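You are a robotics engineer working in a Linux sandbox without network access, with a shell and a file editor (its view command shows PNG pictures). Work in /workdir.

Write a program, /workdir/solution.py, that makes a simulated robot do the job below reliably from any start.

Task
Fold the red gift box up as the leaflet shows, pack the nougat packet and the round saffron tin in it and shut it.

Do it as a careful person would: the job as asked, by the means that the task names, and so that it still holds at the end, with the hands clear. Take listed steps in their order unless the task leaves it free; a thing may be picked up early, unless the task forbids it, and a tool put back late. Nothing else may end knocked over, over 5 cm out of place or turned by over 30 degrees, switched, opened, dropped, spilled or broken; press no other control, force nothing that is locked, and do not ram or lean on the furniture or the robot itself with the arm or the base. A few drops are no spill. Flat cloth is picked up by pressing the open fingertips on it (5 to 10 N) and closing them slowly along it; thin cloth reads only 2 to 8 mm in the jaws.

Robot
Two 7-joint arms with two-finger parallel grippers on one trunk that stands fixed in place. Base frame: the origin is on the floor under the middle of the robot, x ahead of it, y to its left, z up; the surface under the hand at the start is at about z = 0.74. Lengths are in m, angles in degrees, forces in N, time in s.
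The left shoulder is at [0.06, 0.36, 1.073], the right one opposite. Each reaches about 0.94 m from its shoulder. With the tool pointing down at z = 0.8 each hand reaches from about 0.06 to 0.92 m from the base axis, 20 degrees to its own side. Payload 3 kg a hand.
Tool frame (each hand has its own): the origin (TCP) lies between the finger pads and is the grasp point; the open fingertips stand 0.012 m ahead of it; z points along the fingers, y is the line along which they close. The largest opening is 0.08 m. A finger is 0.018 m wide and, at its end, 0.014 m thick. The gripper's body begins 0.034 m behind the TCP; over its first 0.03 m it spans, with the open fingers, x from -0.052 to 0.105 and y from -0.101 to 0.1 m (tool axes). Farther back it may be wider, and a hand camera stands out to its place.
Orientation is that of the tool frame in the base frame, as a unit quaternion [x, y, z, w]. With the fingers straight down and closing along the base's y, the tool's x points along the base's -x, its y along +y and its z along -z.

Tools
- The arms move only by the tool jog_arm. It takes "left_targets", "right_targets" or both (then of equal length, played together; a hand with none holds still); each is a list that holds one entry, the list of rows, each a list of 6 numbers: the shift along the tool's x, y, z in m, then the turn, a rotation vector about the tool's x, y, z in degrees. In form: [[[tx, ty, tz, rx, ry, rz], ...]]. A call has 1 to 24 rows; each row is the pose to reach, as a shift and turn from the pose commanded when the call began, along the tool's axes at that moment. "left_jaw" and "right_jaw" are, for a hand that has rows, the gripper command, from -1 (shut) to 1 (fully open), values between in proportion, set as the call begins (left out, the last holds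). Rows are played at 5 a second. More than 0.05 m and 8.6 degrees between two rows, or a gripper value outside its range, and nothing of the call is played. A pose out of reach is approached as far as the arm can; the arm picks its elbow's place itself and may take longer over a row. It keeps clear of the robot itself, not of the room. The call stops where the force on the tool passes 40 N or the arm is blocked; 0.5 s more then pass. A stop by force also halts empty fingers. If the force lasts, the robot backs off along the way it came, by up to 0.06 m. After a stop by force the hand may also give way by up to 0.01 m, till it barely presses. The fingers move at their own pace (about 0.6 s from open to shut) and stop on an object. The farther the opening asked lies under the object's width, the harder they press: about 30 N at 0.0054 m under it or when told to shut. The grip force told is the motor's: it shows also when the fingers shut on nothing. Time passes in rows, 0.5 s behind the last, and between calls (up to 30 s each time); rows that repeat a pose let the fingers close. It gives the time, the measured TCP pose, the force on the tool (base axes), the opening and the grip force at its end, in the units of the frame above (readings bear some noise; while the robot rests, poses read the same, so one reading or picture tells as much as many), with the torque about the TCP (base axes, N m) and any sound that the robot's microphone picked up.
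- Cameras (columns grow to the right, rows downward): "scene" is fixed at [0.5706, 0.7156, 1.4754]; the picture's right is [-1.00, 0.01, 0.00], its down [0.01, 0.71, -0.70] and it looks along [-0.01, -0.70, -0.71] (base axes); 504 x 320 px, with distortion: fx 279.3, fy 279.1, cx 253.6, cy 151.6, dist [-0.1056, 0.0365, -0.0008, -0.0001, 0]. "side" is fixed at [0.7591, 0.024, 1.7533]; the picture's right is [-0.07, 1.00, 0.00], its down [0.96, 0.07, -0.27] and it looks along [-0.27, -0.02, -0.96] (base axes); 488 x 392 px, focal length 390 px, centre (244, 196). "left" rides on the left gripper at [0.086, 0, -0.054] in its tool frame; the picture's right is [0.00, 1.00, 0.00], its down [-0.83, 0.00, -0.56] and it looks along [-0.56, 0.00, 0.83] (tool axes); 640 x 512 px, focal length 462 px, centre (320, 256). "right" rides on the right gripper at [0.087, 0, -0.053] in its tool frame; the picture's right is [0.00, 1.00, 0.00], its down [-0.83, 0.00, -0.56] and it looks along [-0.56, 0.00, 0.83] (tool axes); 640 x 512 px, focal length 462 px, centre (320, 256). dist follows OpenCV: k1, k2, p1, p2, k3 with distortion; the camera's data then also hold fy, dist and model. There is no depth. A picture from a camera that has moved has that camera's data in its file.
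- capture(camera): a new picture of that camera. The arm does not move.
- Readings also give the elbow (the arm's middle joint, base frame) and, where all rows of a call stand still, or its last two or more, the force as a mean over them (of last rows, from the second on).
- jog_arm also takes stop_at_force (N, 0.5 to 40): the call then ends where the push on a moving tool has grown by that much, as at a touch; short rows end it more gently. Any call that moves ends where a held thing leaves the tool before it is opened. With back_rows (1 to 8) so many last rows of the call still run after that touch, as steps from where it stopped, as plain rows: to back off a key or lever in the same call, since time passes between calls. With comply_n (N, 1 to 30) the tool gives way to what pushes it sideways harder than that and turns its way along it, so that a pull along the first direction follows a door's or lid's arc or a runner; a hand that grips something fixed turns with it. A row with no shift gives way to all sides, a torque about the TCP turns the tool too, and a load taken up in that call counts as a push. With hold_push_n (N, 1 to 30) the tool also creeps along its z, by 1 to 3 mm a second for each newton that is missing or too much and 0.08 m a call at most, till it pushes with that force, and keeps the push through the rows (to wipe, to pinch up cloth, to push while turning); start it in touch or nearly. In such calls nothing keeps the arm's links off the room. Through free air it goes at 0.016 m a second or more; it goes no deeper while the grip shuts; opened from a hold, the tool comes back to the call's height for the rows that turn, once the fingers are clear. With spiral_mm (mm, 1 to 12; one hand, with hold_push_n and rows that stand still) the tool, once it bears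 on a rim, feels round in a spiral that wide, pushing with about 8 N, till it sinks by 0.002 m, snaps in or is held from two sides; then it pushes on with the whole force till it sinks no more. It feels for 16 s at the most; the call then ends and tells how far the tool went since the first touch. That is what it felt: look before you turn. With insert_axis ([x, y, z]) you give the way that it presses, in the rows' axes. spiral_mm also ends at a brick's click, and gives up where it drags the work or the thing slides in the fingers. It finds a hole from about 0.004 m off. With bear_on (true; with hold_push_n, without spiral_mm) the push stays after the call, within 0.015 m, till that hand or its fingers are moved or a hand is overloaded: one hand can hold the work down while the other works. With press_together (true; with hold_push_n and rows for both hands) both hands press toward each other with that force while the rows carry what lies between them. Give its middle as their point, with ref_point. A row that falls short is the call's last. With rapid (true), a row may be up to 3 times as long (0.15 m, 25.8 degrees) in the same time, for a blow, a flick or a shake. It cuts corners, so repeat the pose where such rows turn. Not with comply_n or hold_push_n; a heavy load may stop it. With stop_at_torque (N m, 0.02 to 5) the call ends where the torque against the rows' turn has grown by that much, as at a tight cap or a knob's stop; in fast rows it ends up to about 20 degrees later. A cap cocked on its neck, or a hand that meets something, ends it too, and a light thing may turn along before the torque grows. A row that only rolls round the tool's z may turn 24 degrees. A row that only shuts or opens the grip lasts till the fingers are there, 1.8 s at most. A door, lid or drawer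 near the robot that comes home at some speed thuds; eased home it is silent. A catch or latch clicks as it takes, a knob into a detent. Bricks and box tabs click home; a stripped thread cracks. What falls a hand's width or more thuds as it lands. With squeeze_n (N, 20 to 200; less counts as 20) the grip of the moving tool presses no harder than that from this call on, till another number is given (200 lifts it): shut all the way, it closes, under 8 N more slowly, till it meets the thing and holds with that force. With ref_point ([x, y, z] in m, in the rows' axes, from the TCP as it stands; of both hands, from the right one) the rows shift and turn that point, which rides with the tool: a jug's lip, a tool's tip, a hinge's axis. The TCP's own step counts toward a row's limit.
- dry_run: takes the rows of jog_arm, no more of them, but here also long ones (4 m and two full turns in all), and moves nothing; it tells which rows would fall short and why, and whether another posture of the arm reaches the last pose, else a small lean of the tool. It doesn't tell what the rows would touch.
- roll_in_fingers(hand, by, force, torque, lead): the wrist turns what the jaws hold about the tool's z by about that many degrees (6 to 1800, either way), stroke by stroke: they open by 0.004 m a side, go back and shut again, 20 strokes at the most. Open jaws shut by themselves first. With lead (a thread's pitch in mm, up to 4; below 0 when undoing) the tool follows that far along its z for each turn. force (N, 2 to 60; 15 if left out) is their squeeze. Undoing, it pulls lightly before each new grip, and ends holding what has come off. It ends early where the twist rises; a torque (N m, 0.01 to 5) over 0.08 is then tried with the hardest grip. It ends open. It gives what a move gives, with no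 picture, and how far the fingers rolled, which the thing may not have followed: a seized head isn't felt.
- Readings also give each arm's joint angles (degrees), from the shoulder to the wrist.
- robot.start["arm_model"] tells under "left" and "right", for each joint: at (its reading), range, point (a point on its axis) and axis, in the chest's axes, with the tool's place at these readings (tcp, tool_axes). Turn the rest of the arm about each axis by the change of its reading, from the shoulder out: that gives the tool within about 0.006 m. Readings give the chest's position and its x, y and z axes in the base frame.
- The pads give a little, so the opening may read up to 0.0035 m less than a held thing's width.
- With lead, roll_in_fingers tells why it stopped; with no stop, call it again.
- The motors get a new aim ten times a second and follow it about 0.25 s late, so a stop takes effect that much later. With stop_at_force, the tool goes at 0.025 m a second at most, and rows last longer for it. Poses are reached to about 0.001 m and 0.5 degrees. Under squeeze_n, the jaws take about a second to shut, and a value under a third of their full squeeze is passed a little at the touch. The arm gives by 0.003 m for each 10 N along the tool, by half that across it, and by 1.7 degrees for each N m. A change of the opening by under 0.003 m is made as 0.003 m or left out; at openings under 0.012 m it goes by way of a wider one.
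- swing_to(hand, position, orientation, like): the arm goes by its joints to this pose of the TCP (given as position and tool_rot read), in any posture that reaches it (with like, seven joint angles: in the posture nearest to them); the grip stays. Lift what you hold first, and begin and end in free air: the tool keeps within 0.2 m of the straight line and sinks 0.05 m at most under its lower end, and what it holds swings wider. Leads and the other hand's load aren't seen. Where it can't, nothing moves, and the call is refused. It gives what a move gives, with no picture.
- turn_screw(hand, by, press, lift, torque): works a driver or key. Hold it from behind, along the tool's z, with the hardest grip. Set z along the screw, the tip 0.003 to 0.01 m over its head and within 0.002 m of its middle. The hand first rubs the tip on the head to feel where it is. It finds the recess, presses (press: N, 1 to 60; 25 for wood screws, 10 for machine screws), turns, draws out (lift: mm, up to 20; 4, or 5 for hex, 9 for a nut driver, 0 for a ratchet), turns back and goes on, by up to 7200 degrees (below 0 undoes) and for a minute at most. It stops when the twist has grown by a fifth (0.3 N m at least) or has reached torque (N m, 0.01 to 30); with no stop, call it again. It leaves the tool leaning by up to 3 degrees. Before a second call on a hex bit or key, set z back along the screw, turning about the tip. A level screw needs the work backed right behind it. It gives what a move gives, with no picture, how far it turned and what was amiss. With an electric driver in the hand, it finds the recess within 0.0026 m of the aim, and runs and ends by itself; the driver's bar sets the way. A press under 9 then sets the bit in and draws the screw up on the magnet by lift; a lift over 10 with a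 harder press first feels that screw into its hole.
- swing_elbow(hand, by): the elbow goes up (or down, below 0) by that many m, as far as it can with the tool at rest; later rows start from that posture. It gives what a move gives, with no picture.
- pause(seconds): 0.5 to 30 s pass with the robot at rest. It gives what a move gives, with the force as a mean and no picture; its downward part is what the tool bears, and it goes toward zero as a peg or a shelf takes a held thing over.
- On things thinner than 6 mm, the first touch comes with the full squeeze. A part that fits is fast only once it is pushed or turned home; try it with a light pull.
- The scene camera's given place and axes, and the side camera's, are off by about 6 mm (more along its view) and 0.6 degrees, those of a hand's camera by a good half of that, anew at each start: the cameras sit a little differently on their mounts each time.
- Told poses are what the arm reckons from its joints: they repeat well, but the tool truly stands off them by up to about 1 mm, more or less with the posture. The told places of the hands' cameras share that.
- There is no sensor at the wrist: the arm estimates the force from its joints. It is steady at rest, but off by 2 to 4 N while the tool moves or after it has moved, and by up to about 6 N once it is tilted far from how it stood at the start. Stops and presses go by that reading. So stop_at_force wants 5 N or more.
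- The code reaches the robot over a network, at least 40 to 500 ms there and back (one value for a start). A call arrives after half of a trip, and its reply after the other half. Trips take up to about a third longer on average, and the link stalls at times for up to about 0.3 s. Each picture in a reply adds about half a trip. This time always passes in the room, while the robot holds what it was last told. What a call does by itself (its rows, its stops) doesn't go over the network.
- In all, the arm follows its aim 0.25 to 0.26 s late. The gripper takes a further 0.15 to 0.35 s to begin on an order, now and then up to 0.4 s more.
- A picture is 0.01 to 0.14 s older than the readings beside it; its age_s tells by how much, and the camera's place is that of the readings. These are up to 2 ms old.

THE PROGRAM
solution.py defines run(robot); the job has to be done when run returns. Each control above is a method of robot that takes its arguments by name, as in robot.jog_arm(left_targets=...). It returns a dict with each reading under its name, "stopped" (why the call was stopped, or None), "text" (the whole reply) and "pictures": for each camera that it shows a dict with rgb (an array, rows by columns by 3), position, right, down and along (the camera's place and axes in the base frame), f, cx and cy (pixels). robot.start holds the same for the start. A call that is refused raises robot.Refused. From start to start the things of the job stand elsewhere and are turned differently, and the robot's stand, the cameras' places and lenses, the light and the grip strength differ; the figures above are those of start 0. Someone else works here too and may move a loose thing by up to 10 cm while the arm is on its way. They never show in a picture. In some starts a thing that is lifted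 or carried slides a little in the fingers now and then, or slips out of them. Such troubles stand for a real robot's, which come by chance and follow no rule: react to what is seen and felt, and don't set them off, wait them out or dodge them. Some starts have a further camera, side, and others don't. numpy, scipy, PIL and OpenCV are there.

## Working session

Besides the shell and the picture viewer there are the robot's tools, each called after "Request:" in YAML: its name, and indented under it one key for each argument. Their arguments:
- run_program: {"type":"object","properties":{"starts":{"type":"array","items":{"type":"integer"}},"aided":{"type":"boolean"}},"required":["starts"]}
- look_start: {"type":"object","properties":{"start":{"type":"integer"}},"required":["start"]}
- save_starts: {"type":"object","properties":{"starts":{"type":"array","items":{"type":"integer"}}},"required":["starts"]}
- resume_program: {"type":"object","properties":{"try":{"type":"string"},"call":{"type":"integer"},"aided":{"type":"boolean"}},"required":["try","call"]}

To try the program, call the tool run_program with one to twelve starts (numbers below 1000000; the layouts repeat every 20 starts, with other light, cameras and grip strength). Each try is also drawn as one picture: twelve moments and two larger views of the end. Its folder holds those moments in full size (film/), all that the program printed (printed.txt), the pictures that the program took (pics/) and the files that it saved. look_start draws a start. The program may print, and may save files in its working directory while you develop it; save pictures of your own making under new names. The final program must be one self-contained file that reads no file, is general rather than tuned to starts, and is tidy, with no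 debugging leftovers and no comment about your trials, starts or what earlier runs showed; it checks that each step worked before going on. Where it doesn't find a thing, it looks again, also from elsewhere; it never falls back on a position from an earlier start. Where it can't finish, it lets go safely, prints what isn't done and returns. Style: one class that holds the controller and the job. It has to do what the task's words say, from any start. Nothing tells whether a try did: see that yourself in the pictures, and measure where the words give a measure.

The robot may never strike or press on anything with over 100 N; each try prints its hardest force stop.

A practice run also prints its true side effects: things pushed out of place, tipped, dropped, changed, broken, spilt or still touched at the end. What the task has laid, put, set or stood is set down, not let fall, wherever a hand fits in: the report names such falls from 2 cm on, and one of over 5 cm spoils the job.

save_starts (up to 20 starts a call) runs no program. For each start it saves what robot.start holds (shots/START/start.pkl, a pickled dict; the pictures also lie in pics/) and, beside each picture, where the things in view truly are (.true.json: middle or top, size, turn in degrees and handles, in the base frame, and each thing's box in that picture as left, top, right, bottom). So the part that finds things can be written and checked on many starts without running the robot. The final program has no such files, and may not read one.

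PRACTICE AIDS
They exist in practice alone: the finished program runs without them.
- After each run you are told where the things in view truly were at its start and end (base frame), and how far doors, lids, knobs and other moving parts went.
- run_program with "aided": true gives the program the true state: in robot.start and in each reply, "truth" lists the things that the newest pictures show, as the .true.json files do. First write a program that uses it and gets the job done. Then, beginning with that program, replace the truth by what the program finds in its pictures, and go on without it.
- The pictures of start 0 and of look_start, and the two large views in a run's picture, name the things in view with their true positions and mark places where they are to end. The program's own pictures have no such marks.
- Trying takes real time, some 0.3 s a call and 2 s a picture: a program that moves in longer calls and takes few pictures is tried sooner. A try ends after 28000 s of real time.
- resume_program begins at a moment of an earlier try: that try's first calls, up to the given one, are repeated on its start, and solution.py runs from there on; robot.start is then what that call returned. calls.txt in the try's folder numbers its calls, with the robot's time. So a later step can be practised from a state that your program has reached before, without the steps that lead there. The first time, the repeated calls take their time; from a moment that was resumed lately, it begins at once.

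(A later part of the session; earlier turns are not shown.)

Request:
run_program:
  starts: [16,4,1,11]
  aided: true

```text
start 16: the program ran to its end; ended at 893 s after 508 calls; force stops 2, the hardest at 44 N; side effects: none; picture: runs/092_start16/film.png
truly, at the start (base frame, m): red gift box middle [0.565, 0.16, 0.741], turned -143.0 degrees; nougat packet middle [0.543, -0.199, 0.759], turned 14.0 degrees; red gift box inside top [0.567, 0.157, 0.742], turned -143.0 degrees; round saffron tin middle [0.572, -0.292, 0.758], turned 26.0 degrees; gift board middle [0.557, -0.242, 0.744], turned 18.0 degrees; red gift box front wall middle [0.513, 0.229, 0.741], turned to 0.0 degrees (shut 90.0, open 0.0); red gift box left front ear middle [0.6, 0.293, 0.741], turned to -0.0 degrees (shut 90.0, open 0.0); red gift box right front ear middle [0.427, 0.163, 0.741], turned to -0.0 degrees (shut 90.0, open 0.0); red gift box left outer wall middle [0.658, 0.23, 0.741], turned to -0.0 degrees (shut 90.0, open 0.0); red gift box right outer wall middle [0.471, 0.089, 0.741], turned to -0.0 degrees (shut 90.0, open 0.0); red gift box left wall top middle [0.685, 0.25, 0.741], turned to 0.0 degrees (shut 90.0, open 0.0); red gift box back wall middle [0.617, 0.09, 0.741], turned to -0.0 degrees (shut 90.0, open 0.0); red gift box right wall top middle [0.445, 0.069, 0.741], turned to 0.0 degrees (shut 90.0, open 0.0); red gift box right lid wing middle [0.589, -0.04, 0.741], turned to 0.0 degrees (shut 90.0, open 0.0); red gift box left inner wall middle [0.711, 0.27, 0.741], turned to 0.0 degrees (shut 90.0, open 0.0); red gift box left back ear middle [0.703, 0.157, 0.741], turned to 0.0 degrees (shut 90.0, open 0.0)
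truly, at the end (base frame, m): red gift box middle [0.494, 0.128, 0.741], turned -127.0 degrees; nougat packet middle [0.523, 0.146, 0.752], turned -37.0 degrees; red gift box inside top [0.497, 0.125, 0.742], turned -127.0 degrees; round saffron tin middle [0.503, 0.094, 0.751], turned -12.0 degrees; red gift box tuck flap middle [0.447, 0.163, 0.879], turned to -3.7 degrees (shut 90.0, open 0.0); red gift box right lid wing middle [0.444, 0.069, 0.814], turned to 91.9 degrees (shut 90.0, open 0.0); red gift box right wall top middle [0.443, 0.061, 0.803], turned to 88.7 degrees (shut 90.0, open 0.0); red gift box lid middle [0.501, 0.122, 0.833], turned to 56.2 degrees (shut 90.0, open 0.0); red gift box left lid wing middle [0.538, 0.192, 0.814], turned to 89.8 degrees (shut 90.0, open 0.0); red gift box right outer wall middle [0.442, 0.059, 0.772], turned to 89.6 degrees (shut 90.0, open 0.0); red gift box right inner wall middle [0.445, 0.063, 0.773], turned to 90.6 degrees (shut 90.0, open 0.0); red gift box right front ear middle [0.419, 0.08, 0.77], turned to 89.5 degrees (shut 90.0, open 0.0); red gift box left wall top middle [0.545, 0.194, 0.803], turned to 89.2 degrees (shut 90.0, open 0.0); red gift box right back ear middle [0.468, 0.042, 0.77], turned to 89.5 degrees (shut 90.0, open 0.0); red gift box left front ear middle [0.52, 0.213, 0.77], turned to 89.5 degrees (shut 90.0, open 0.0); red gift box front wall middle [0.45, 0.161, 0.772], turned to 90.3 degrees (shut 90.0, open 0.0)
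truly, parts that move: red gift box front wall turns from 90 (shut) to 0 (open) degrees: 0 at the start, 0 to 140.8 on the way, 90.3 at the end; red gift box left front ear turns from 90 (shut) to 0 (open) degrees: -0 at the start, -6 to 160.6 on the way, 89.5 at the end; red gift box right front ear turns from 90 (shut) to 0 (open) degrees: -0 at the start, -6 to 170.1 on the way, 89.5 at the end; red gift box left outer wall turns from 90 (shut) to 0 (open) degrees: -0 at the start, -0.4 to 90.5 on the way, 89.6 at the end; red gift box right outer wall turns from 90 (shut) to 0 (open) degrees: -0 at the start, -7 to 90.5 on the way, 89.6 at the end; red gift box left wall top turns from 90 (shut) to 0 (open) degrees: 0 at the start, -0.3 to 91.2 on the way, 89.2 at the end; red gift box back wall turns from 90 (shut) to 0 (open) degrees: -0 at the start, -0 to 149.5 on the way, 90.8 at the end; red gift box right wall top turns from 90 (shut) to 0 (open) degrees: 0 at the start, -0.4 to 90 on the way, 88.7 at the end
STOP 140 ['lift_edge:686', 'fold_front_wall:711'] stopped in row 9 (left hand): the force on the tool passed its limit at 40 N (the readings
STOP 473 ['fold_tuck:1060', 'insist:298', 'shut_box:1118'] stopped in row 10 (right hand): the force on the tool passed its limit at 44 N (the readin
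== 508 t893 end [+86 +9 -36] F=90 B=91 lid=56 tuck=-4 LFe=90 RFe=90 LBe=90 RBe=90 Lo=90 Lt=89 Li=90 Ro=90 Rt=89 Ri=91 Lw=90 Rw=92 nou[67 37 12] rou[120  19  11]

start 4: the program ran to its end; ended at 737 s after 411 calls; force stops 0; side effects: none; picture: runs/092_start4/film.png
truly, at the start (base frame, m): red gift box middle [0.469, 0.129, 0.741], turned -33.0 degrees; nougat packet middle [0.623, -0.387, 0.759], turned -169.0 degrees; red gift box inside top [0.471, 0.132, 0.742], turned -33.0 degrees; round saffron tin middle [0.598, -0.293, 0.758], turned -157.0 degrees; red gift box right back ear middle [0.606, 0.142, 0.741], turned to 0.0 degrees (shut 90.0, open 0.0); red gift box right lid wing middle [0.648, 0.22, 0.741], turned to 0.0 degrees (shut 90.0, open 0.0); red gift box back wall middle [0.516, 0.202, 0.741], turned to -0.0 degrees (shut 90.0, open 0.0); red gift box right outer wall middle [0.567, 0.065, 0.741], turned to -0.0 degrees (shut 90.0, open 0.0); red gift box right wall top middle [0.595, 0.047, 0.741], turned to 0.0 degrees (shut 90.0, open 0.0); red gift box lid middle [0.563, 0.274, 0.741], turned to 0.0 degrees (shut 90.0, open 0.0); red gift box right inner wall middle [0.623, 0.029, 0.741], turned to 0.0 degrees (shut 90.0, open 0.0); gift board middle [0.611, -0.343, 0.744], turned -165.0 degrees; red gift box tuck flap middle [0.608, 0.343, 0.741], turned to -0.0 degrees (shut 90.0, open 0.0); red gift box right front ear middle [0.514, -0.002, 0.741], turned to -0.0 degrees (shut 90.0, open 0.0); red gift box left lid wing middle [0.479, 0.33, 0.741], turned to 0.0 degrees (shut 90.0, open 0.0); red gift box left back ear middle [0.425, 0.259, 0.741], turned to 0.0 degrees (shut 90.0, open 0.0)
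truly, at the end (base frame, m): red gift box middle [0.49, 0.209, 0.741], turned -90.0 degrees; nougat packet middle [0.623, -0.387, 0.759], turned -169.0 degrees; red gift box inside top [0.494, 0.209, 0.742], turned -90.0 degrees; red gift box left lid wing middle [0.546, 0.31, 0.859], turned to 0.6 degrees (shut 90.0, open 0.0); red gift box left wall top middle [0.49, 0.293, 0.803], turned to 89.5 degrees (shut 90.0, open 0.0); red gift box tuck flap middle [0.546, 0.209, 0.941], turned to 1.0 degrees (shut 90.0, open 0.0); red gift box right lid wing middle [0.546, 0.108, 0.859], turned to 0.2 degrees (shut 90.0, open 0.0); red gift box right wall top middle [0.49, 0.125, 0.803], turned to 88.7 degrees (shut 90.0, open 0.0); red gift box left front ear middle [0.459, 0.293, 0.77], turned to 89.5 degrees (shut 90.0, open 0.0); red gift box left outer wall middle [0.49, 0.295, 0.772], turned to 89.6 degrees (shut 90.0, open 0.0); red gift box left inner wall middle [0.49, 0.29, 0.773], turned to 89.8 degrees (shut 90.0, open 0.0); red gift box right front ear middle [0.459, 0.125, 0.77], turned to 89.5 degrees (shut 90.0, open 0.0); red gift box lid middle [0.547, 0.209, 0.858], turned to 0.9 degrees (shut 90.0, open 0.0); red gift box right outer wall middle [0.49, 0.123, 0.772], turned to 89.6 degrees (shut 90.0, open 0.0); red gift box left back ear middle [0.522, 0.292, 0.771], turned to 89.5 degrees (shut 90.0, open 0.0); red gift box right inner wall middle [0.49, 0.128, 0.773], turned to 90.7 degrees (shut 90.0, open 0.0)
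truly, parts that move: red gift box right back ear turns from 90 (shut) to 0 (open) degrees: 0 at the start, -13.8 to 150.7 on the way, 89.5 at the end; red gift box right lid wing turns from 90 (shut) to 0 (open) degrees: 0 at the start, 0 to 0.2 on the way, 0.2 at the end; red gift box back wall turns from 90 (shut) to 0 (open) degrees: -0 at the start, -0 to 147.2 on the way, 89.3 at the end; red gift box right outer wall turns from 90 (shut) to 0 (open) degrees: -0 at the start, -2.3 to 90.5 on the way, 89.6 at the end; red gift box right wall top turns from 90 (shut) to 0 (open) degrees: 0 at the start, -0.5 to 89.6 on the way, 88.7 at the end; red gift box lid turns from 90 (shut) to 0 (open) degrees: 0 at the start, 0 to 9.9 on the way, 0.9 at the end; red gift box right inner wall turns from 90 (shut) to 0 (open) degrees: 0 at the start, 0 to 139.3 on the way, 90.7 at the end; red gift box tuck flap turns from 90 (shut) to 0 (open) degrees: -0 at the start, -36.1 to 87.4 on the way, 1 at the end
Looking again: the nougat packet is no longer where it was
Looking again: the nougat packet is no longer where it was
Looking again: the nougat packet is no longer where it was
Looking again: the nougat packet is no longer where it was
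Looking again: the nougat packet is no longer where it was
Looking again: the nougat packet is no longer where it was
TROUBLE pack the nougat packet does not get into the box
== 411 t737 end [+0 +4 -0] F=90 B=89 LFe=90 RFe=90 LBe=90 RBe=90 Lo=90 Lt=90 Li=90 Ro=90 Rt=89 Ri=91 nou[597 133  19] rou[503 109  18]

start 1: the program ran to its end; ended at 761 s after 442 calls; force stops 0; side effects: none; picture: runs/092_start1/film.png
truly, at the start (base frame, m): red gift box middle [0.554, 0.267, 0.741], turned -104.0 degrees; nougat packet middle [0.62, -0.028, 0.759], turned 31.0 degrees; red gift box inside top [0.558, 0.266, 0.742], turned -104.0 degrees; round saffron tin middle [0.676, -0.107, 0.758], turned 43.0 degrees; red gift box left front ear middle [0.498, 0.393, 0.741], turned to -0.0 degrees (shut 90.0, open 0.0); red gift box front wall middle [0.47, 0.289, 0.741], turned to 0.0 degrees (shut 90.0, open 0.0); red gift box left outer wall middle [0.583, 0.381, 0.741], turned to -0.0 degrees (shut 90.0, open 0.0); red gift box left wall top middle [0.591, 0.413, 0.741], turned to 0.0 degrees (shut 90.0, open 0.0); red gift box left inner wall middle [0.599, 0.445, 0.741], turned to 0.0 degrees (shut 90.0, open 0.0); red gift box left back ear middle [0.663, 0.351, 0.741], turned to 0.0 degrees (shut 90.0, open 0.0); red gift box back wall middle [0.638, 0.246, 0.741], turned to -0.0 degrees (shut 90.0, open 0.0); red gift box right front ear middle [0.444, 0.184, 0.741], turned to -0.0 degrees (shut 90.0, open 0.0); red gift box right outer wall middle [0.525, 0.154, 0.741], turned to -0.0 degrees (shut 90.0, open 0.0); red gift box right inner wall middle [0.508, 0.09, 0.741], turned to 0.0 degrees (shut 90.0, open 0.0); gift board middle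 [0.646, -0.065, 0.744], turned 35.0 degrees; red gift box right wall top middle [0.516, 0.122, 0.741], turned to 0.0 degrees (shut 90.0, open 0.0)
truly, at the end (base frame, m): red gift box middle [0.457, 0.291, 0.741], turned -83.0 degrees; nougat packet middle [0.554, 0.017, 0.755], turned 31.0 degrees; red gift box inside top [0.461, 0.291, 0.742], turned -83.0 degrees; round saffron tin middle [0.676, -0.106, 0.758], turned 43.0 degrees; red gift box tuck flap middle [0.512, 0.297, 0.941], turned to 3.0 degrees (shut 90.0, open 0.0); red gift box left lid wing middle [0.502, 0.397, 0.859], turned to -0.1 degrees (shut 90.0, open 0.0); red gift box lid middle [0.513, 0.297, 0.858], turned to 0.3 degrees (shut 90.0, open 0.0); red gift box left wall top middle [0.447, 0.374, 0.803], turned to 89.8 degrees (shut 90.0, open 0.0); red gift box left inner wall middle [0.447, 0.371, 0.773], turned to 89.5 degrees (shut 90.0, open 0.0); red gift box left outer wall middle [0.447, 0.376, 0.772], turned to 89.6 degrees (shut 90.0, open 0.0); red gift box left front ear middle [0.416, 0.37, 0.77], turned to 89.5 degrees (shut 90.0, open 0.0); red gift box left back ear middle [0.478, 0.378, 0.771], turned to 89.5 degrees (shut 90.0, open 0.0); red gift box right lid wing middle [0.524, 0.197, 0.859], turned to 0.0 degrees (shut 90.0, open 0.0); red gift box front wall middle [0.401, 0.285, 0.772], turned to 90.1 degrees (shut 90.0, open 0.0); red gift box back wall middle [0.513, 0.297, 0.772], turned to 89.5 degrees (shut 90.0, open 0.0); red gift box right wall top middle [0.466, 0.208, 0.803], turned to 89.8 degrees (shut 90.0, open 0.0)
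truly, parts that move: red gift box left front ear turns from 90 (shut) to 0 (open) degrees: -0 at the start, -14.9 to 167.1 on the way, 89.5 at the end; red gift box front wall turns from 90 (shut) to 0 (open) degrees: 0 at the start, 0 to 145.3 on the way, 90.1 at the end; red gift box left outer wall turns from 90 (shut) to 0 (open) degrees: -0 at the start, -0.6 to 90.5 on the way, 89.6 at the end; red gift box left wall top turns from 90 (shut) to 0 (open) degrees: 0 at the start, -0.4 to 91 on the way, 89.8 at the end; red gift box left inner wall turns from 90 (shut) to 0 (open) degrees: 0 at the start, 0 to 138.3 on the way, 89.5 at the end; red gift box left back ear turns from 90 (shut) to 0 (open) degrees: 0 at the start, -14.9 to 154.1 on the way, 89.5 at the end; red gift box back wall turns from 90 (shut) to 0 (open) degrees: -0 at the start, -0 to 147.7 on the way, 89.5 at the end; red gift box right front ear turns from 90 (shut) to 0 (open) degrees: -0 at the start, -14.9 to 171.8 on the way, 89.5 at the end
Looking again: the nougat packet is no longer where it was
Looking again: the nougat packet is no longer where it was
Looking again: the nougat packet is no longer where it was
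Looking again: the nougat packet is no longer where it was
Looking again: the nougat packet is no longer where it was
Looking again: the nougat packet is no longer where it was
TROUBLE pack the nougat packet does not get into the box
== 442 t761 end [-81 -33 +7] F=90 B=90 tuck=3 LFe=90 RFe=90 LBe=90 RBe=90 Lo=90 Lt=90 Li=90 Ro=90 Rt=90 Ri=90 nou[193  64  15]tilt12 rou[316 186  18]

start 11: the program ran to its end; ended at 855 s after 469 calls; force stops 1, the hardest at 40 N; side effects: none; picture: runs/092_start11/film.png
truly, at the start (base frame, m): red gift box middle [0.454, 0.089, 0.741], turned -99.0 degrees; nougat packet middle [0.375, -0.197, 0.759], turned 15.0 degrees; red gift box inside top [0.458, 0.089, 0.742], turned -99.0 degrees; round saffron tin middle [0.407, -0.289, 0.758], turned 27.0 degrees; red gift box left lid wing middle [0.642, 0.162, 0.741], turned to 0.0 degrees (shut 90.0, open 0.0); red gift box left back ear middle [0.555, 0.183, 0.741], turned to 0.0 degrees (shut 90.0, open 0.0); red gift box lid middle [0.625, 0.063, 0.741], turned to 0.0 degrees (shut 90.0, open 0.0); red gift box back wall middle [0.54, 0.076, 0.741], turned to -0.0 degrees (shut 90.0, open 0.0); red gift box tuck flap middle [0.707, 0.05, 0.741], turned to -0.0 degrees (shut 90.0, open 0.0); red gift box left outer wall middle [0.472, 0.205, 0.741], turned to -0.0 degrees (shut 90.0, open 0.0); red gift box left wall top middle [0.477, 0.238, 0.741], turned to 0.0 degrees (shut 90.0, open 0.0); red gift box right lid wing middle [0.611, -0.037, 0.741], turned to 0.0 degrees (shut 90.0, open 0.0); red gift box right back ear middle [0.522, -0.031, 0.741], turned to 0.0 degrees (shut 90.0, open 0.0); red gift box left inner wall middle [0.482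, 0.27, 0.741], turned to 0.0 degrees (shut 90.0, open 0.0); gift box leaflet middle [0.886, 0.037, 0.873], turned -77.0 degrees; gift board middle [0.39, -0.24, 0.744], turned 19.0 degrees
truly, at the end (base frame, m): red gift box middle [0.487, 0.209, 0.741], turned -90.0 degrees; nougat packet middle [0.496, 0.24, 0.752], turned -1.0 degrees; red gift box inside top [0.491, 0.209, 0.742], turned -90.0 degrees; round saffron tin middle [0.407, -0.289, 0.758], turned 27.0 degrees; red gift box tuck flap middle [0.542, 0.209, 0.941], turned to 3.6 degrees (shut 90.0, open 0.0); red gift box left lid wing middle [0.52, 0.285, 0.859], turned to 93.0 degrees (shut 90.0, open 0.0); red gift box lid middle [0.543, 0.209, 0.858], turned to -0.1 degrees (shut 90.0, open 0.0); red gift box right lid wing middle [0.543, 0.108, 0.859], turned to 0.0 degrees (shut 90.0, open 0.0); red gift box left wall top middle [0.487, 0.293, 0.803], turned to 89.8 degrees (shut 90.0, open 0.0); red gift box right wall top middle [0.487, 0.125, 0.803], turned to 89.4 degrees (shut 90.0, open 0.0); red gift box left outer wall middle [0.487, 0.295, 0.772], turned to 89.6 degrees (shut 90.0, open 0.0); red gift box left inner wall middle [0.487, 0.29, 0.773], turned to 89.6 degrees (shut 90.0, open 0.0); red gift box left back ear middle [0.518, 0.292, 0.77], turned to 89.5 degrees (shut 90.0, open 0.0); red gift box left front ear middle [0.456, 0.292, 0.77], turned to 90.0 degrees (shut 90.0, open 0.0); red gift box front wall middle [0.431, 0.209, 0.772], turned to 90.0 degrees (shut 90.0, open 0.0); red gift box right front ear middle [0.456, 0.125, 0.77], turned to 89.5 degrees (shut 90.0, open 0.0)
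truly, parts that move: red gift box left lid wing turns from 90 (shut) to 0 (open) degrees: 0 at the start, 0 to 157.9 on the way, 93 at the end; red gift box left back ear turns from 90 (shut) to 0 (open) degrees: 0 at the start, -14.9 to 151.9 on the way, 89.5 at the end; red gift box lid turns from 90 (shut) to 0 (open) degrees: 0 at the start, -3 to 7.5 on the way, -0.1 at the end; red gift box back wall turns from 90 (shut) to 0 (open) degrees: -0 at the start, -0 to 147.7 on the way, 89.9 at the end; red gift box tuck flap turns from 90 (shut) to 0 (open) degrees: -0 at the start, -32.7 to 86.3 on the way, 3.6 at the end; red gift box left outer wall turns from 90 (shut) to 0 (open) degrees: -0 at the start, -0.5 to 90.5 on the way, 89.6 at the end; red gift box left wall top turns from 90 (shut) to 0 (open) degrees: 0 at the start, -0.4 to 91.1 on the way, 89.8 at the end; red gift box right lid wing turns from 90 (shut) to 0 (open) degrees: 0 at the start, 0 to 0 on the way, 0 at the end
STOP 29 ['drag_blank:538', 'fetch_blank:574'] stopped in row 14 (right hand): the force on the tool passed its limit at 40 N (the readin
Looking again: the saffron tin is no longer where it was
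Looking again: the saffron tin is no longer where it was
Looking again: the saffron tin is no longer where it was
TROUBLE fold_wings nothing to press on
== 469 t855 end [+3 -0 -0] F=90 B=90 tuck=4 LFe=90 RFe=90 LBe=90 RBe=90 Lo=90 Lt=90 Li=90 Ro=90 Rt=89 Ri=90 Lw=93 nou[-28   9  12] rou[500 -82  18]
```

```bash
cd /workdir; cat > dev/lg.sh <<'E'
#!/bin/bash
# lg.sh RUN_START FROM TO [grep -v pattern]
r=${1%%_*}; s=${1#*_}
sed -E 's/jog_a //; s/ q4 [-0-9]+ q6 [-0-9]+ q7 [-0-9]+//g; s/LFe=(89|9[01]) RFe=(89|9[01]) LBe=90 RBe=90 Lo=90 Lt=(89|9[01]) Li=(89|9[01]) Ro=90 Rt=(89|9[01]) Ri=(89|9[01])//; s/F=(89|9[01]) B=(89|9[01])//' /workdir/runs/$(printf %03d $r)_start$s/log.txt | paste -sd' ' | sed 's/  */ /g; s/ #/\n#/g; s/ == [^#]*/\n/g' | awk -v a=$2 -v b=$3 '{n=substr($1,2)+0} n>=a&&n<=b' | grep -v -E "${4:-zzzz}" | sed -E 's/ \| / /g; s/\[ /[/g; s/captu //' | cut -c1-${W:-150}
E
for s in 16 4 1 11; do grep -h '^==' runs/092_start$s/log.txt | cut -c1-75 | sed 's/== //' | awk '{print $1,$3,$4,$5,$6,$7,$8,$9,$10}' | sed -E 's/LFe.*//' | paste -sd'|' | cut -c1-700; echo; done; for s in 4 11; do grep -h spot runs/092_start$s/log.txt | head -21 | awk '{print $2,$(NF-1),$NF}' | paste -sd'|'; done
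```

```text
122 fetch_blank [-1 -0 +0]    |169 fold_front_wall [-1 +6 +1] F=83   |203 raise_back_wall [-2 -2 +0] F=83 B=68 tuck=4 |210 crease_back_wall [-2 -2 +0] F=83 B=89 tuck=4 LBe=-21|220 turn_for_ears [-2 -1 +0] F=67 B=87 tuck=4 LBe=-8|244 fold_ears -1 [-0 +1 +0] F=73 B=75 tuck=4|271 fold_ears 1 [-0 +0 +0] F=71 B=74 tuck=4|283 straighten_walls [-1 +2 +0] F=84 B=90 tuck=4 |333 fold_left_wall [+1 -1 -0] F=90 B=87 tuck=4 |388 fold_right_wall [+1 -2 +0] F=90 B=89 tuck=4 |410 pack nougat packet [+1 -0 +0] F=90 B=89|433 pack saffron tin [+1 -0 +0] F=90 B=89|467 fold_wings [+3 -1 +0] F=90 B=90 tuck=3 |504 shut_box [+86 +9 -36] F=90 B=91 lid=56 tuck=-4|508 end [+86 +9 -36] F=90 B=91 lid=56 tuck=-4

51 fetch_blank [-1 +0 +0]    |80 fold_front_wall [+0 +1 +0] F=85   |118 raise_back_wall [-2 -1 -1] F=85 B=67  |125 crease_back_wall [-2 -1 -1] F=85 B=87  |136 turn_for_ears [-5 +0 +0] F=69 B=85  |162 fold_ears -1 [+0 +3 +1] F=72 B=76 |190 fold_ears 1 [+1 +4 -1] F=72 B=76 |202 straighten_walls [-1 +3 -0] F=86 B=88 |253 fold_left_wall [+1 +1 +0] F=90 B=87 |305 fold_right_wall [+1 -0 +0] F=90 B=89 |411 end [+0 +4 -0] F=90 B=89 

87 fetch_blank [+0 +0 +0]    |115 fold_front_wall [+1 +1 +0] F=86   |151 raise_back_wall [-0 -3 -0] F=86 B=68 tuck=3 |158 crease_back_wall [-1 -2 -0] F=86 B=87 tuck=3 LBe=-15|168 turn_for_ears [-1 -1 +0] F=69 B=86 tuck=3 |195 fold_ears -1 [-0 +2 +1] F=73 B=76 tuck=3|222 fold_ears 1 [-0 +8 +1] F=72 B=79 tuck=3|234 straighten_walls [-2 +4 +1] F=84 B=88 tuck=3 |283 fold_left_wall [+1 +2 +0] F=90 B=87 tuck=3 |336 fold_right_wall [+1 -2 +0] F=90 B=89 tuck=3 |442 end [-81 -33 +7] F=90 B=90 tuck=3 

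113 fetch_blank [+1 +1 +0]    |143 fold_front_wall [+2 +3 +0] F=85   |182 raise_back_wall [+3 -2 +0] F=85 B=68 tuck=4 |189 crease_back_wall [+3 -2 +0] F=85 B=87 tuck=4 LBe=-15|199 turn_for_ears [+1 +1 +0] F=68 B=86 tuck=4 |226 fold_ears -1 [-1 +2 +0] F=72 B=74 tuck=4|253 fold_ears 1 [-1 +12 +2] F=71 B=78 tuck=4|265 straighten_walls [-1 +0 -1] F=86 B=88 tuck=4 |315 fold_left_wall [+1 +4 +1] F=90 B=87 tuck=4 |368 fold_right_wall [+1 -1 +0] F=90 B=89 tuck=4 |390 pack nougat packet [+3 +3 -0] F=90 B=89|441 pack saffron tin [+3 +3 -0] F=90 B=89|469 end [+3 -0 -0] F=90 B=90 tuck=4 

0.18 1.2 -4.1]|0.29 [-3.3 -4.4]|0.24 2.1 -3.2]|0.08 -2. ]|0.06 176.9 -576.9]|0.17 1.2 -4.1]|0.29 [-2.6 -5.1]|0.23 2.8 -3.9]|0.08 -2. ]|0.06 177.7 -576.4]|0.17 1.9 -4.1]|0.29 [-1.2 -5.1]|0.23 3.5 -3.9]|0.08 5.4 -2.7]|0.06 178.1 -576.9]|0.16 1.9 -4.1]|0.29 [-2.6 -5.8]|0.23 3.5 -3.9]|0.08 5.4 -2.7]|0.06 179.7 -599.8]|0.17 1.9 -4.1]
0.26 0.3 -3.1]|0.30 [-0.7 -3.4]|0.26 2.6 -2.2]|0.11 -1. ]|0.25 3.6 -2.1]|0.17 0.8 -3.4]|0.46 [-0.2 -3.7]|0.27 1.7 -3.2]|0.09 7.8 -3.4]|0.11 -56.1 -501.5]|0.17 0.8 -3.4]|0.44 -3. ]|0.26 1.7 -3.2]|0.08 9.9 -2.7]|0.11 -56.9 -501.5]|0.18 0.8 -3.4]|0.45 -3. ]|0.28 1.7 -3.2]|0.09 7.8 -3.4]|0.12 -56.2 -501.3]
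```

View /workdir/runs/092_start16/film.png

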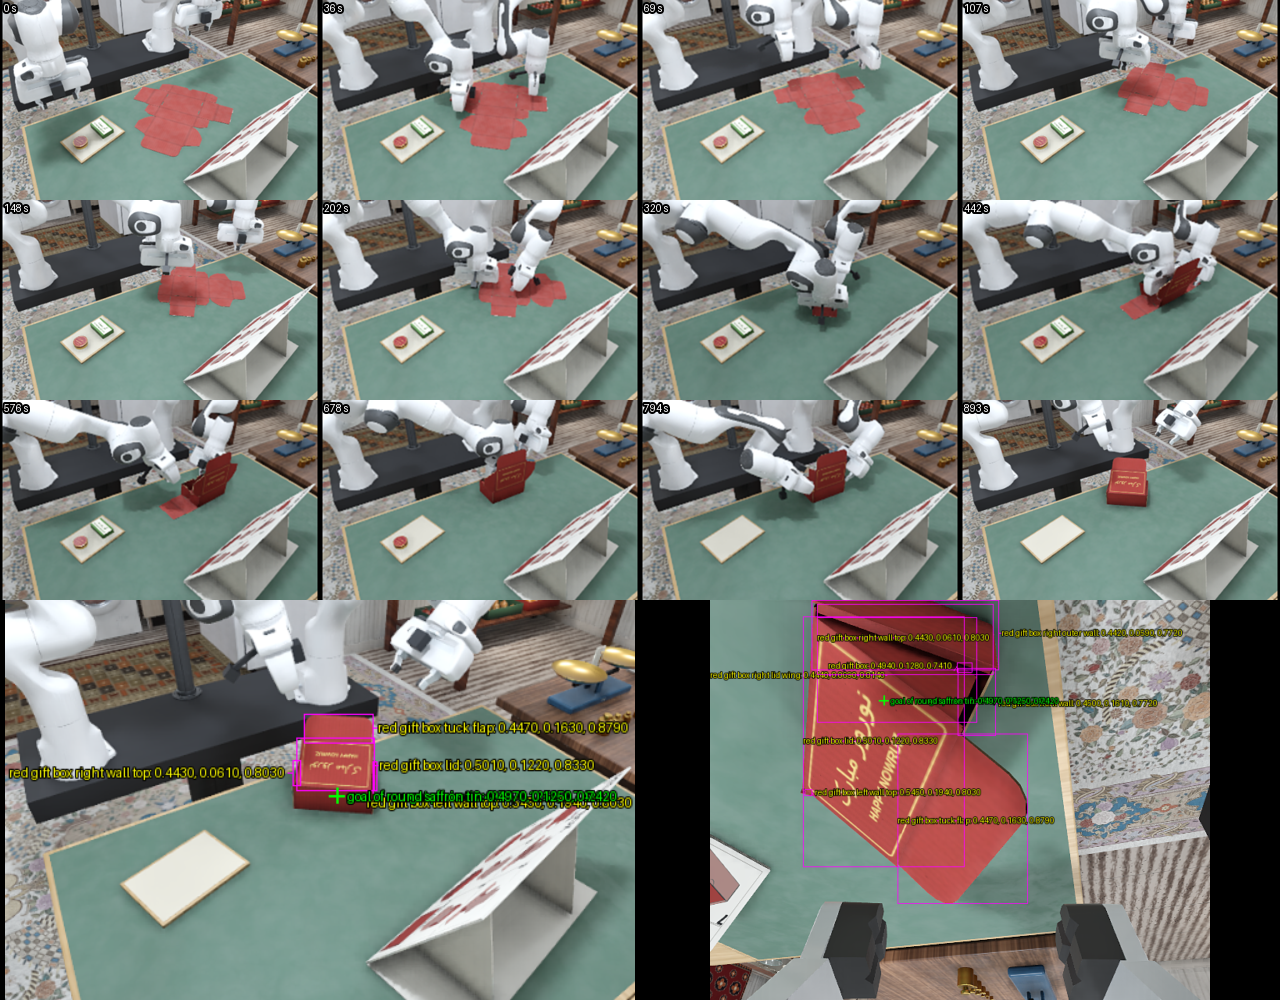

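```bash
cd /workdir; wc -l src/*.py dev/h.py; cat src/a_head.py src/b_move.py
```

```text
  162 src/a_head.py
  142 src/b_move.py
  145 src/c_see.py
  127 src/d_fetch.py
   70 src/e_hold.py
  204 src/f_walls.py
   58 src/g_sides.py
   86 src/h_pack.py
  127 src/i_lid.py
   43 src/j_job.py
   86 dev/h.py
 1250 total
"""Folds the red gift box, packs the nougat packet and the saffron tin in it and shuts it.

Lengths are in mm, angles in degrees, heights above the table. The box frame has its origin under
the middle of the box's base, x toward the right side wall and y toward the lid. A side of the box
and the hand that works there share one name, LEFT or RIGHT, which is also the sign of its x.
A place is (x, y, yaw) in the base frame, a pose is (position, rotation matrix) in the base frame.
"""
import re
from collections import namedtuple
from contextlib import suppress
from functools import partial

import cv2
import numpy as np
from scipy.ndimage import map_coordinates
from scipy.optimize import least_squares
from scipy.spatial.transform import Rotation

LEFT, RIGHT = -1, 1
NAME = {LEFT: "left", RIGHT: "right"}
TABLE = 740
DOWN = (0, 0, -1)
SHOULDER = {LEFT: (60, 360), RIGHT: (60, -360)}

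TIP = 12            # fingertips ahead of the TCP
THICK = 14          # a fingertip along the closing line
HALF_FINGER = 10.5  # half a fingertip across it

# Places where both arms reach the box well, and a posture for each arm to start folding from.
FOR_LONG_WALLS = (460, 240, -35)
FOR_EARS = (555, 275, -85)
FOR_RIGHT_WALL = (500, 315, -78)
FOR_PACKING = (490, 210, -90)
POSTURE = {LEFT: (93, -63, -85, 136, -65, 76, 90), RIGHT: (28, 25, 20, 110, -15, 46, -85)}
FAR_LIMIT = 715     # the leaflet stands beyond this x
RIGHT_LIMIT = 70    # the gift board lies to the right of this y

# The flat blank: right half of its outline, anticlockwise from the front wall's notch.
CARD = 2
HALF_OUTLINE = ((0, -105), (11, -116), (83, -116), (109, -113), (133, -99), (133, -57), (147, -56),
                (147, -53), (210.5, -50.5), (210.5, 50.5), (147, 53), (147, 56), (133, 57),
                (133, 99), (109, 113), (83, 114.5), (79, 118), (90, 121.5), (102, 129), (113, 140),
                (130, 164), (130, 201), (77, 220), (72.5, 227), (72.5, 260), (66, 274), (52, 280.5))
OUTLINE = np.array(HALF_OUTLINE + tuple((-x, y) for x, y in HALF_OUTLINE[:0:-1]))
# Pairs of inner corners of the blank, as spots for the left and the right fingertips.
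CAGES = (((-144, 71), (144, -71)), ((-83.5, 238), (144, -72)), ((-144, -71), (144, 71)),
         ((-144, -72), (83.5, 238)), ((-124, 127), (124, 127)))
CAGES += tuple(cage[::-1] for cage in CAGES)


class Trouble(Exception):
    """A step did not go as it should."""


class Stopped(Trouble):
    """A hand has met something that stopped it."""


class Slipped(Trouble):
    """What was carried has left the fingers."""


def cos_sin(angle):
    return np.cos(np.radians(angle)), np.sin(np.radians(angle))


def turned(axis, angle):
    return Rotation.from_rotvec(np.multiply(axis, angle), degrees=True).as_matrix()


def about_x(angle):
    return turned((1, 0, 0), angle)


def about_y(angle):
    return turned((0, 1, 0), angle)


def about_z(angle):
    return turned((0, 0, 1), angle)


def wrapped(angle):
    return (angle + 180) % 360 - 180


def fingers_down(camera, lean=0, roll=0):
    """Hand with its camera toward an azimuth, its body leaning toward the camera's side."""
    return about_z(camera) @ np.diag([1.0, -1, -1]) @ about_y(-lean) @ about_x(roll)


def mirrored(side, camera, lean=0):
    """fingers_down as given for the right side, or its mirror image on the left."""
    return fingers_down(camera if side == RIGHT else 180 - camera, lean)


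def to_base(place, points):
    return np.asarray(points, float) @ about_z(place[2]).T + (place[0], place[1], 0)


def to_frame(place, points):
    return (np.asarray(points, float) - (place[0], place[1], 0)) @ about_z(place[2])


def at_height(points, z):
    points = np.asarray(points, float)
    return np.concatenate([points, np.full(points.shape[:-1] + (1,), float(z))], axis=-1)


def grid(xs, ys, zs):
    """Points at all combinations of these coordinates, each a number or a sequence."""
    return np.stack(np.meshgrid(xs, ys, zs, indexing="ij"), axis=-1).astype(float)


def edge_samples(polygon):
    """Rows (x, y, normal x, normal y) along the sides of an anticlockwise polygon."""
    samples = []
    for a, b in zip(polygon, np.roll(polygon, -1, axis=0)):
        length = np.linalg.norm(b - a)
        along = (b - a) / length
        samples += [(*(a + s * along), along[1], -along[0]) for s in np.arange(7, length - 6, 4)]
    return np.array(samples)


# Edges that stand out against the mat: of the blank but for its white tabs, of its side panels
# alone, and of the foot of the finished box at its front and right.
BLANK_EDGES = np.array([e for e in edge_samples(OUTLINE) if abs(e[0]) < 210 or abs(e[1]) < 16])
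PANEL_EDGES = BLANK_EDGES[np.abs(BLANK_EDGES[:, 0]) > 150]
FOOT_EDGES = np.array([e for e in edge_samples(np.array([(-87, -57), (87, -57), (87, 57), (-87, 57)]))
                       if e[2] > e[3]])


def nougat_print(along, across):
    """1 on the green strips of the packet's top, -1 on the white label between them."""
    return (np.abs(along) < 42) * ((np.abs(np.abs(across) - 21.7) < 2.8) * 1 - (np.abs(across) < 18))


def tin_print(along, across):
    """-1 on the gold ring of the tin's lid, 1 on the red on both sides of it."""
    off = np.abs(np.hypot(along, across) - 21.1)
    return (np.abs(off - 2.1) < 0.6) * 1 - (off < 0.6)


# A gift is known by the print on its top. The hand takes it off_middle toward the front wall and
# lets it go over its slot in the box, as low as the gripper's body can get between the walls.
Gift = namedtuple("Gift", "name width height tint pattern yaws off_middle slot roll tips_z")
NOUGAT = Gift("nougat packet", 50, 20, "greenness", nougat_print, range(90, 270, 3), 10, (-33, 5), 6, 16)
TIN = Gift("saffron tin", 51, 18, "redness", tin_print, (180,), 0, (23, -3), 0, 24)
BOARD = 9


class GiftBoxJob:
    """The controller of both arms and the job that they do."""

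    def __init__(self, robot):
        self.robot = robot
        self.reading = robot.start
        self.origin = {hand: np.array([0.0, 0.0, TABLE]) for hand in NAME}
        self.aim = {hand: self.measured(hand) for hand in NAME}
        self.mount_error = {}
        self.box = None

    # ---- Moving ----

    def measured(self, hand):
        position = np.array(self.reading[NAME[hand] + "_position"]) * 1000 - self.origin[hand]
        return position, Rotation.from_quat(self.reading[NAME[hand] + "_tool_rot"]).as_matrix()

    def force(self, hand):
        """Force on a hand along the box's axes."""
        return np.array(self.reading[NAME[hand] + "_force"]) @ about_z(self.box[2])

    def opening(self, hand):
        return self.reading[NAME[hand] + "_grip_width"] * 1000

    def pose(self, point, rotation, tool_point=(0, 0, TIP), frame=None):
        """Pose that puts a point of the tool at a point of the box frame, or of another frame."""
        frame = self.box if frame is None else frame
        position = np.array(point, float) - rotation @ np.array(tool_point, float)
        return to_base(frame, position), about_z(frame[2]) @ rotation

    def touching(self, point, rotation, toward):
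        """Pose that puts the edge of the shut fingertips that leads along toward at a point."""
        lead = np.clip(6 * rotation.T @ toward, -1, 1)
        return self.pose(point, rotation, (HALF_FINGER * lead[0], THICK * lead[1], TIP))

    def shifted(self, hand, shift):
        """The hand's present aim, shifted along the box's axes."""
        position, rotation = self.aim[hand]
        return position + about_z(self.box[2]) @ shift, rotation

    def rows_through(self, ways, step, turn):
        """Cuts each hand's way into as many rows as the longest needs."""
        rows = {hand: [] for hand in ways}
        starts = {hand: self.aim[hand] for hand in ways}
        for goals in zip(*ways.values()):
            goals = dict(zip(ways, goals))
            shifts = {h: goals[h][0] - starts[h][0] for h in ways}
            spins = {h: Rotation.from_matrix(starts[h][1].T @ goals[h][1]).as_rotvec(degrees=True)
                     for h in ways}
            size = max(max(np.linalg.norm(shifts[h]) / step, np.linalg.norm(spins[h]) / turn)
                       for h in ways)
            count = max(1, int(np.ceil(size - 1e-6)))
            for share in np.arange(1, count + 1) / count:
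                for h in ways:
                    rows[h].append((starts[h][0] + share * shifts[h],
                                    starts[h][1] @ turned(spins[h], share)))
            starts = goals
        return rows

    def move(self, ways, step=40, turn=8, jaw=None, carrying=False, **options):
        """Takes hands through their poses; step and turn are the most that one row may cover."""
        rows = self.rows_through(ways, step, turn)
        while any(rows.values()):
            call = dict(options)
            for hand, poses in rows.items():
                position, rotation = self.aim[hand]
                call[NAME[hand] + "_targets"] = [[
                    ((p - position) @ rotation / 1000).tolist()
                    + Rotation.from_matrix(rotation.T @ r).as_rotvec(degrees=True).tolist()
                    for p, r in poses[:24]]]
                if jaw is not None:
                    call[NAME[hand] + "_jaw"] = float(np.clip(jaw / 40 - 1, -1, 1))
            self.reading = self.robot.jog_arm(**call)
            stop = self.reading["stopped"]
            if not stop:
                self.aim.update({hand: poses[:24][-1] for hand, poses in rows.items()})
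                rows = {hand: poses[24:] for hand, poses in rows.items()}
                if "out of reach" in self.reading["text"]:
                    raise Trouble("a pose is out of reach")
                continue
            meant, self.aim = self.aim, {hand: self.measured(hand) for hand in NAME}
            for idle in NAME.keys() - rows.keys():
                if np.linalg.norm(meant[idle][0] - self.aim[idle][0]) > 1.5:
                    self.go(idle, meant[idle], step=1.5)
            if "left the tool" not in stop:
                raise Stopped(stop)
            if carrying:
                raise Slipped(stop)
            # Card that slides between the jaws ends a call too: go on from the row after.
            row = re.search(r"row (\d+)", stop)
            played = int(row.group(1)) if row else 1
            rest = {hand: poses[played:] for hand, poses in rows.items()}
            rows = self.rows_through(rest, step, turn)

    def go(self, hand, *poses, **options):
        self.move({hand: poses}, **options)

    def set_jaw(self, hand, jaw, rows=3, **options):
        self.go(hand, *[self.aim[hand]] * rows, jaw=jaw, **options)

    def wait(self, seconds):
        self.reading = self.robot.pause(seconds=seconds)

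    def swing(self, hand, pose, posture=None):
        """Goes to a pose by the joints, which also makes it the pose that later rows start from."""
        self.reading = self.robot.swing_to(
            hand=NAME[hand], position=((pose[0] + self.origin[hand]) / 1000).tolist(),
            orientation=Rotation.from_matrix(pose[1]).as_quat().tolist(),
            like=list(posture or self.reading[NAME[hand] + "_joint angles"]))
        self.aim[hand] = pose
        if self.reading["stopped"]:
            self.aim = {h: self.measured(h) for h in NAME}
            raise Stopped(self.reading["stopped"])

    def set_elbow(self, hand):
        """Brings the elbow to the height at which the wrist has room for the folds."""
        rise = (1.21 if hand == LEFT else 1.25) - self.reading[NAME[hand] + "_elbow"][2]
        if abs(rise) > 0.015:
            self.reading = self.robot.swing_elbow(hand=NAME[hand], by=float(rise))

    def press(self, hand, pose_at, newtons):
        """Lowers a hand from just above a surface till it bears on it with about that force."""
        free, depth = self.force(hand)[2], 4
        for _ in range(5):
            self.go(hand, pose_at(-depth), step=1.5)
            missing = newtons - (self.force(hand)[2] - free)
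            if missing < 2.5:
                return
            depth += min(6, missing / 2.3)
        raise Trouble("nothing to press on")

    def feel_mat(self, hand, pose):
        """Touches the mat from just above a pose on it; returns how far above that pose it is free."""
        with suppress(Stopped):
            self.go(hand, (pose[0] - (0, 0, 1.5), pose[1]), step=1.2)
        return self.measured(hand)[0][2] - pose[0][2] + 0.3

    def rise(self, hand, z, **options):
        """Takes a hand straight up to at least this height."""
        position, rotation = self.aim[hand]
        self.go(hand, (at_height(position[:2], max(z, position[2])), rotation), step=25, **options)

    def insist(self, hand, act, worked, complaint):
        """Has a hand do something till the check after it says that it has worked."""
        for _ in range(3):
            try:
                act()
            except Stopped:
                self.rise(hand, 120)
            if worked():
                return
        raise Trouble(complaint)
```

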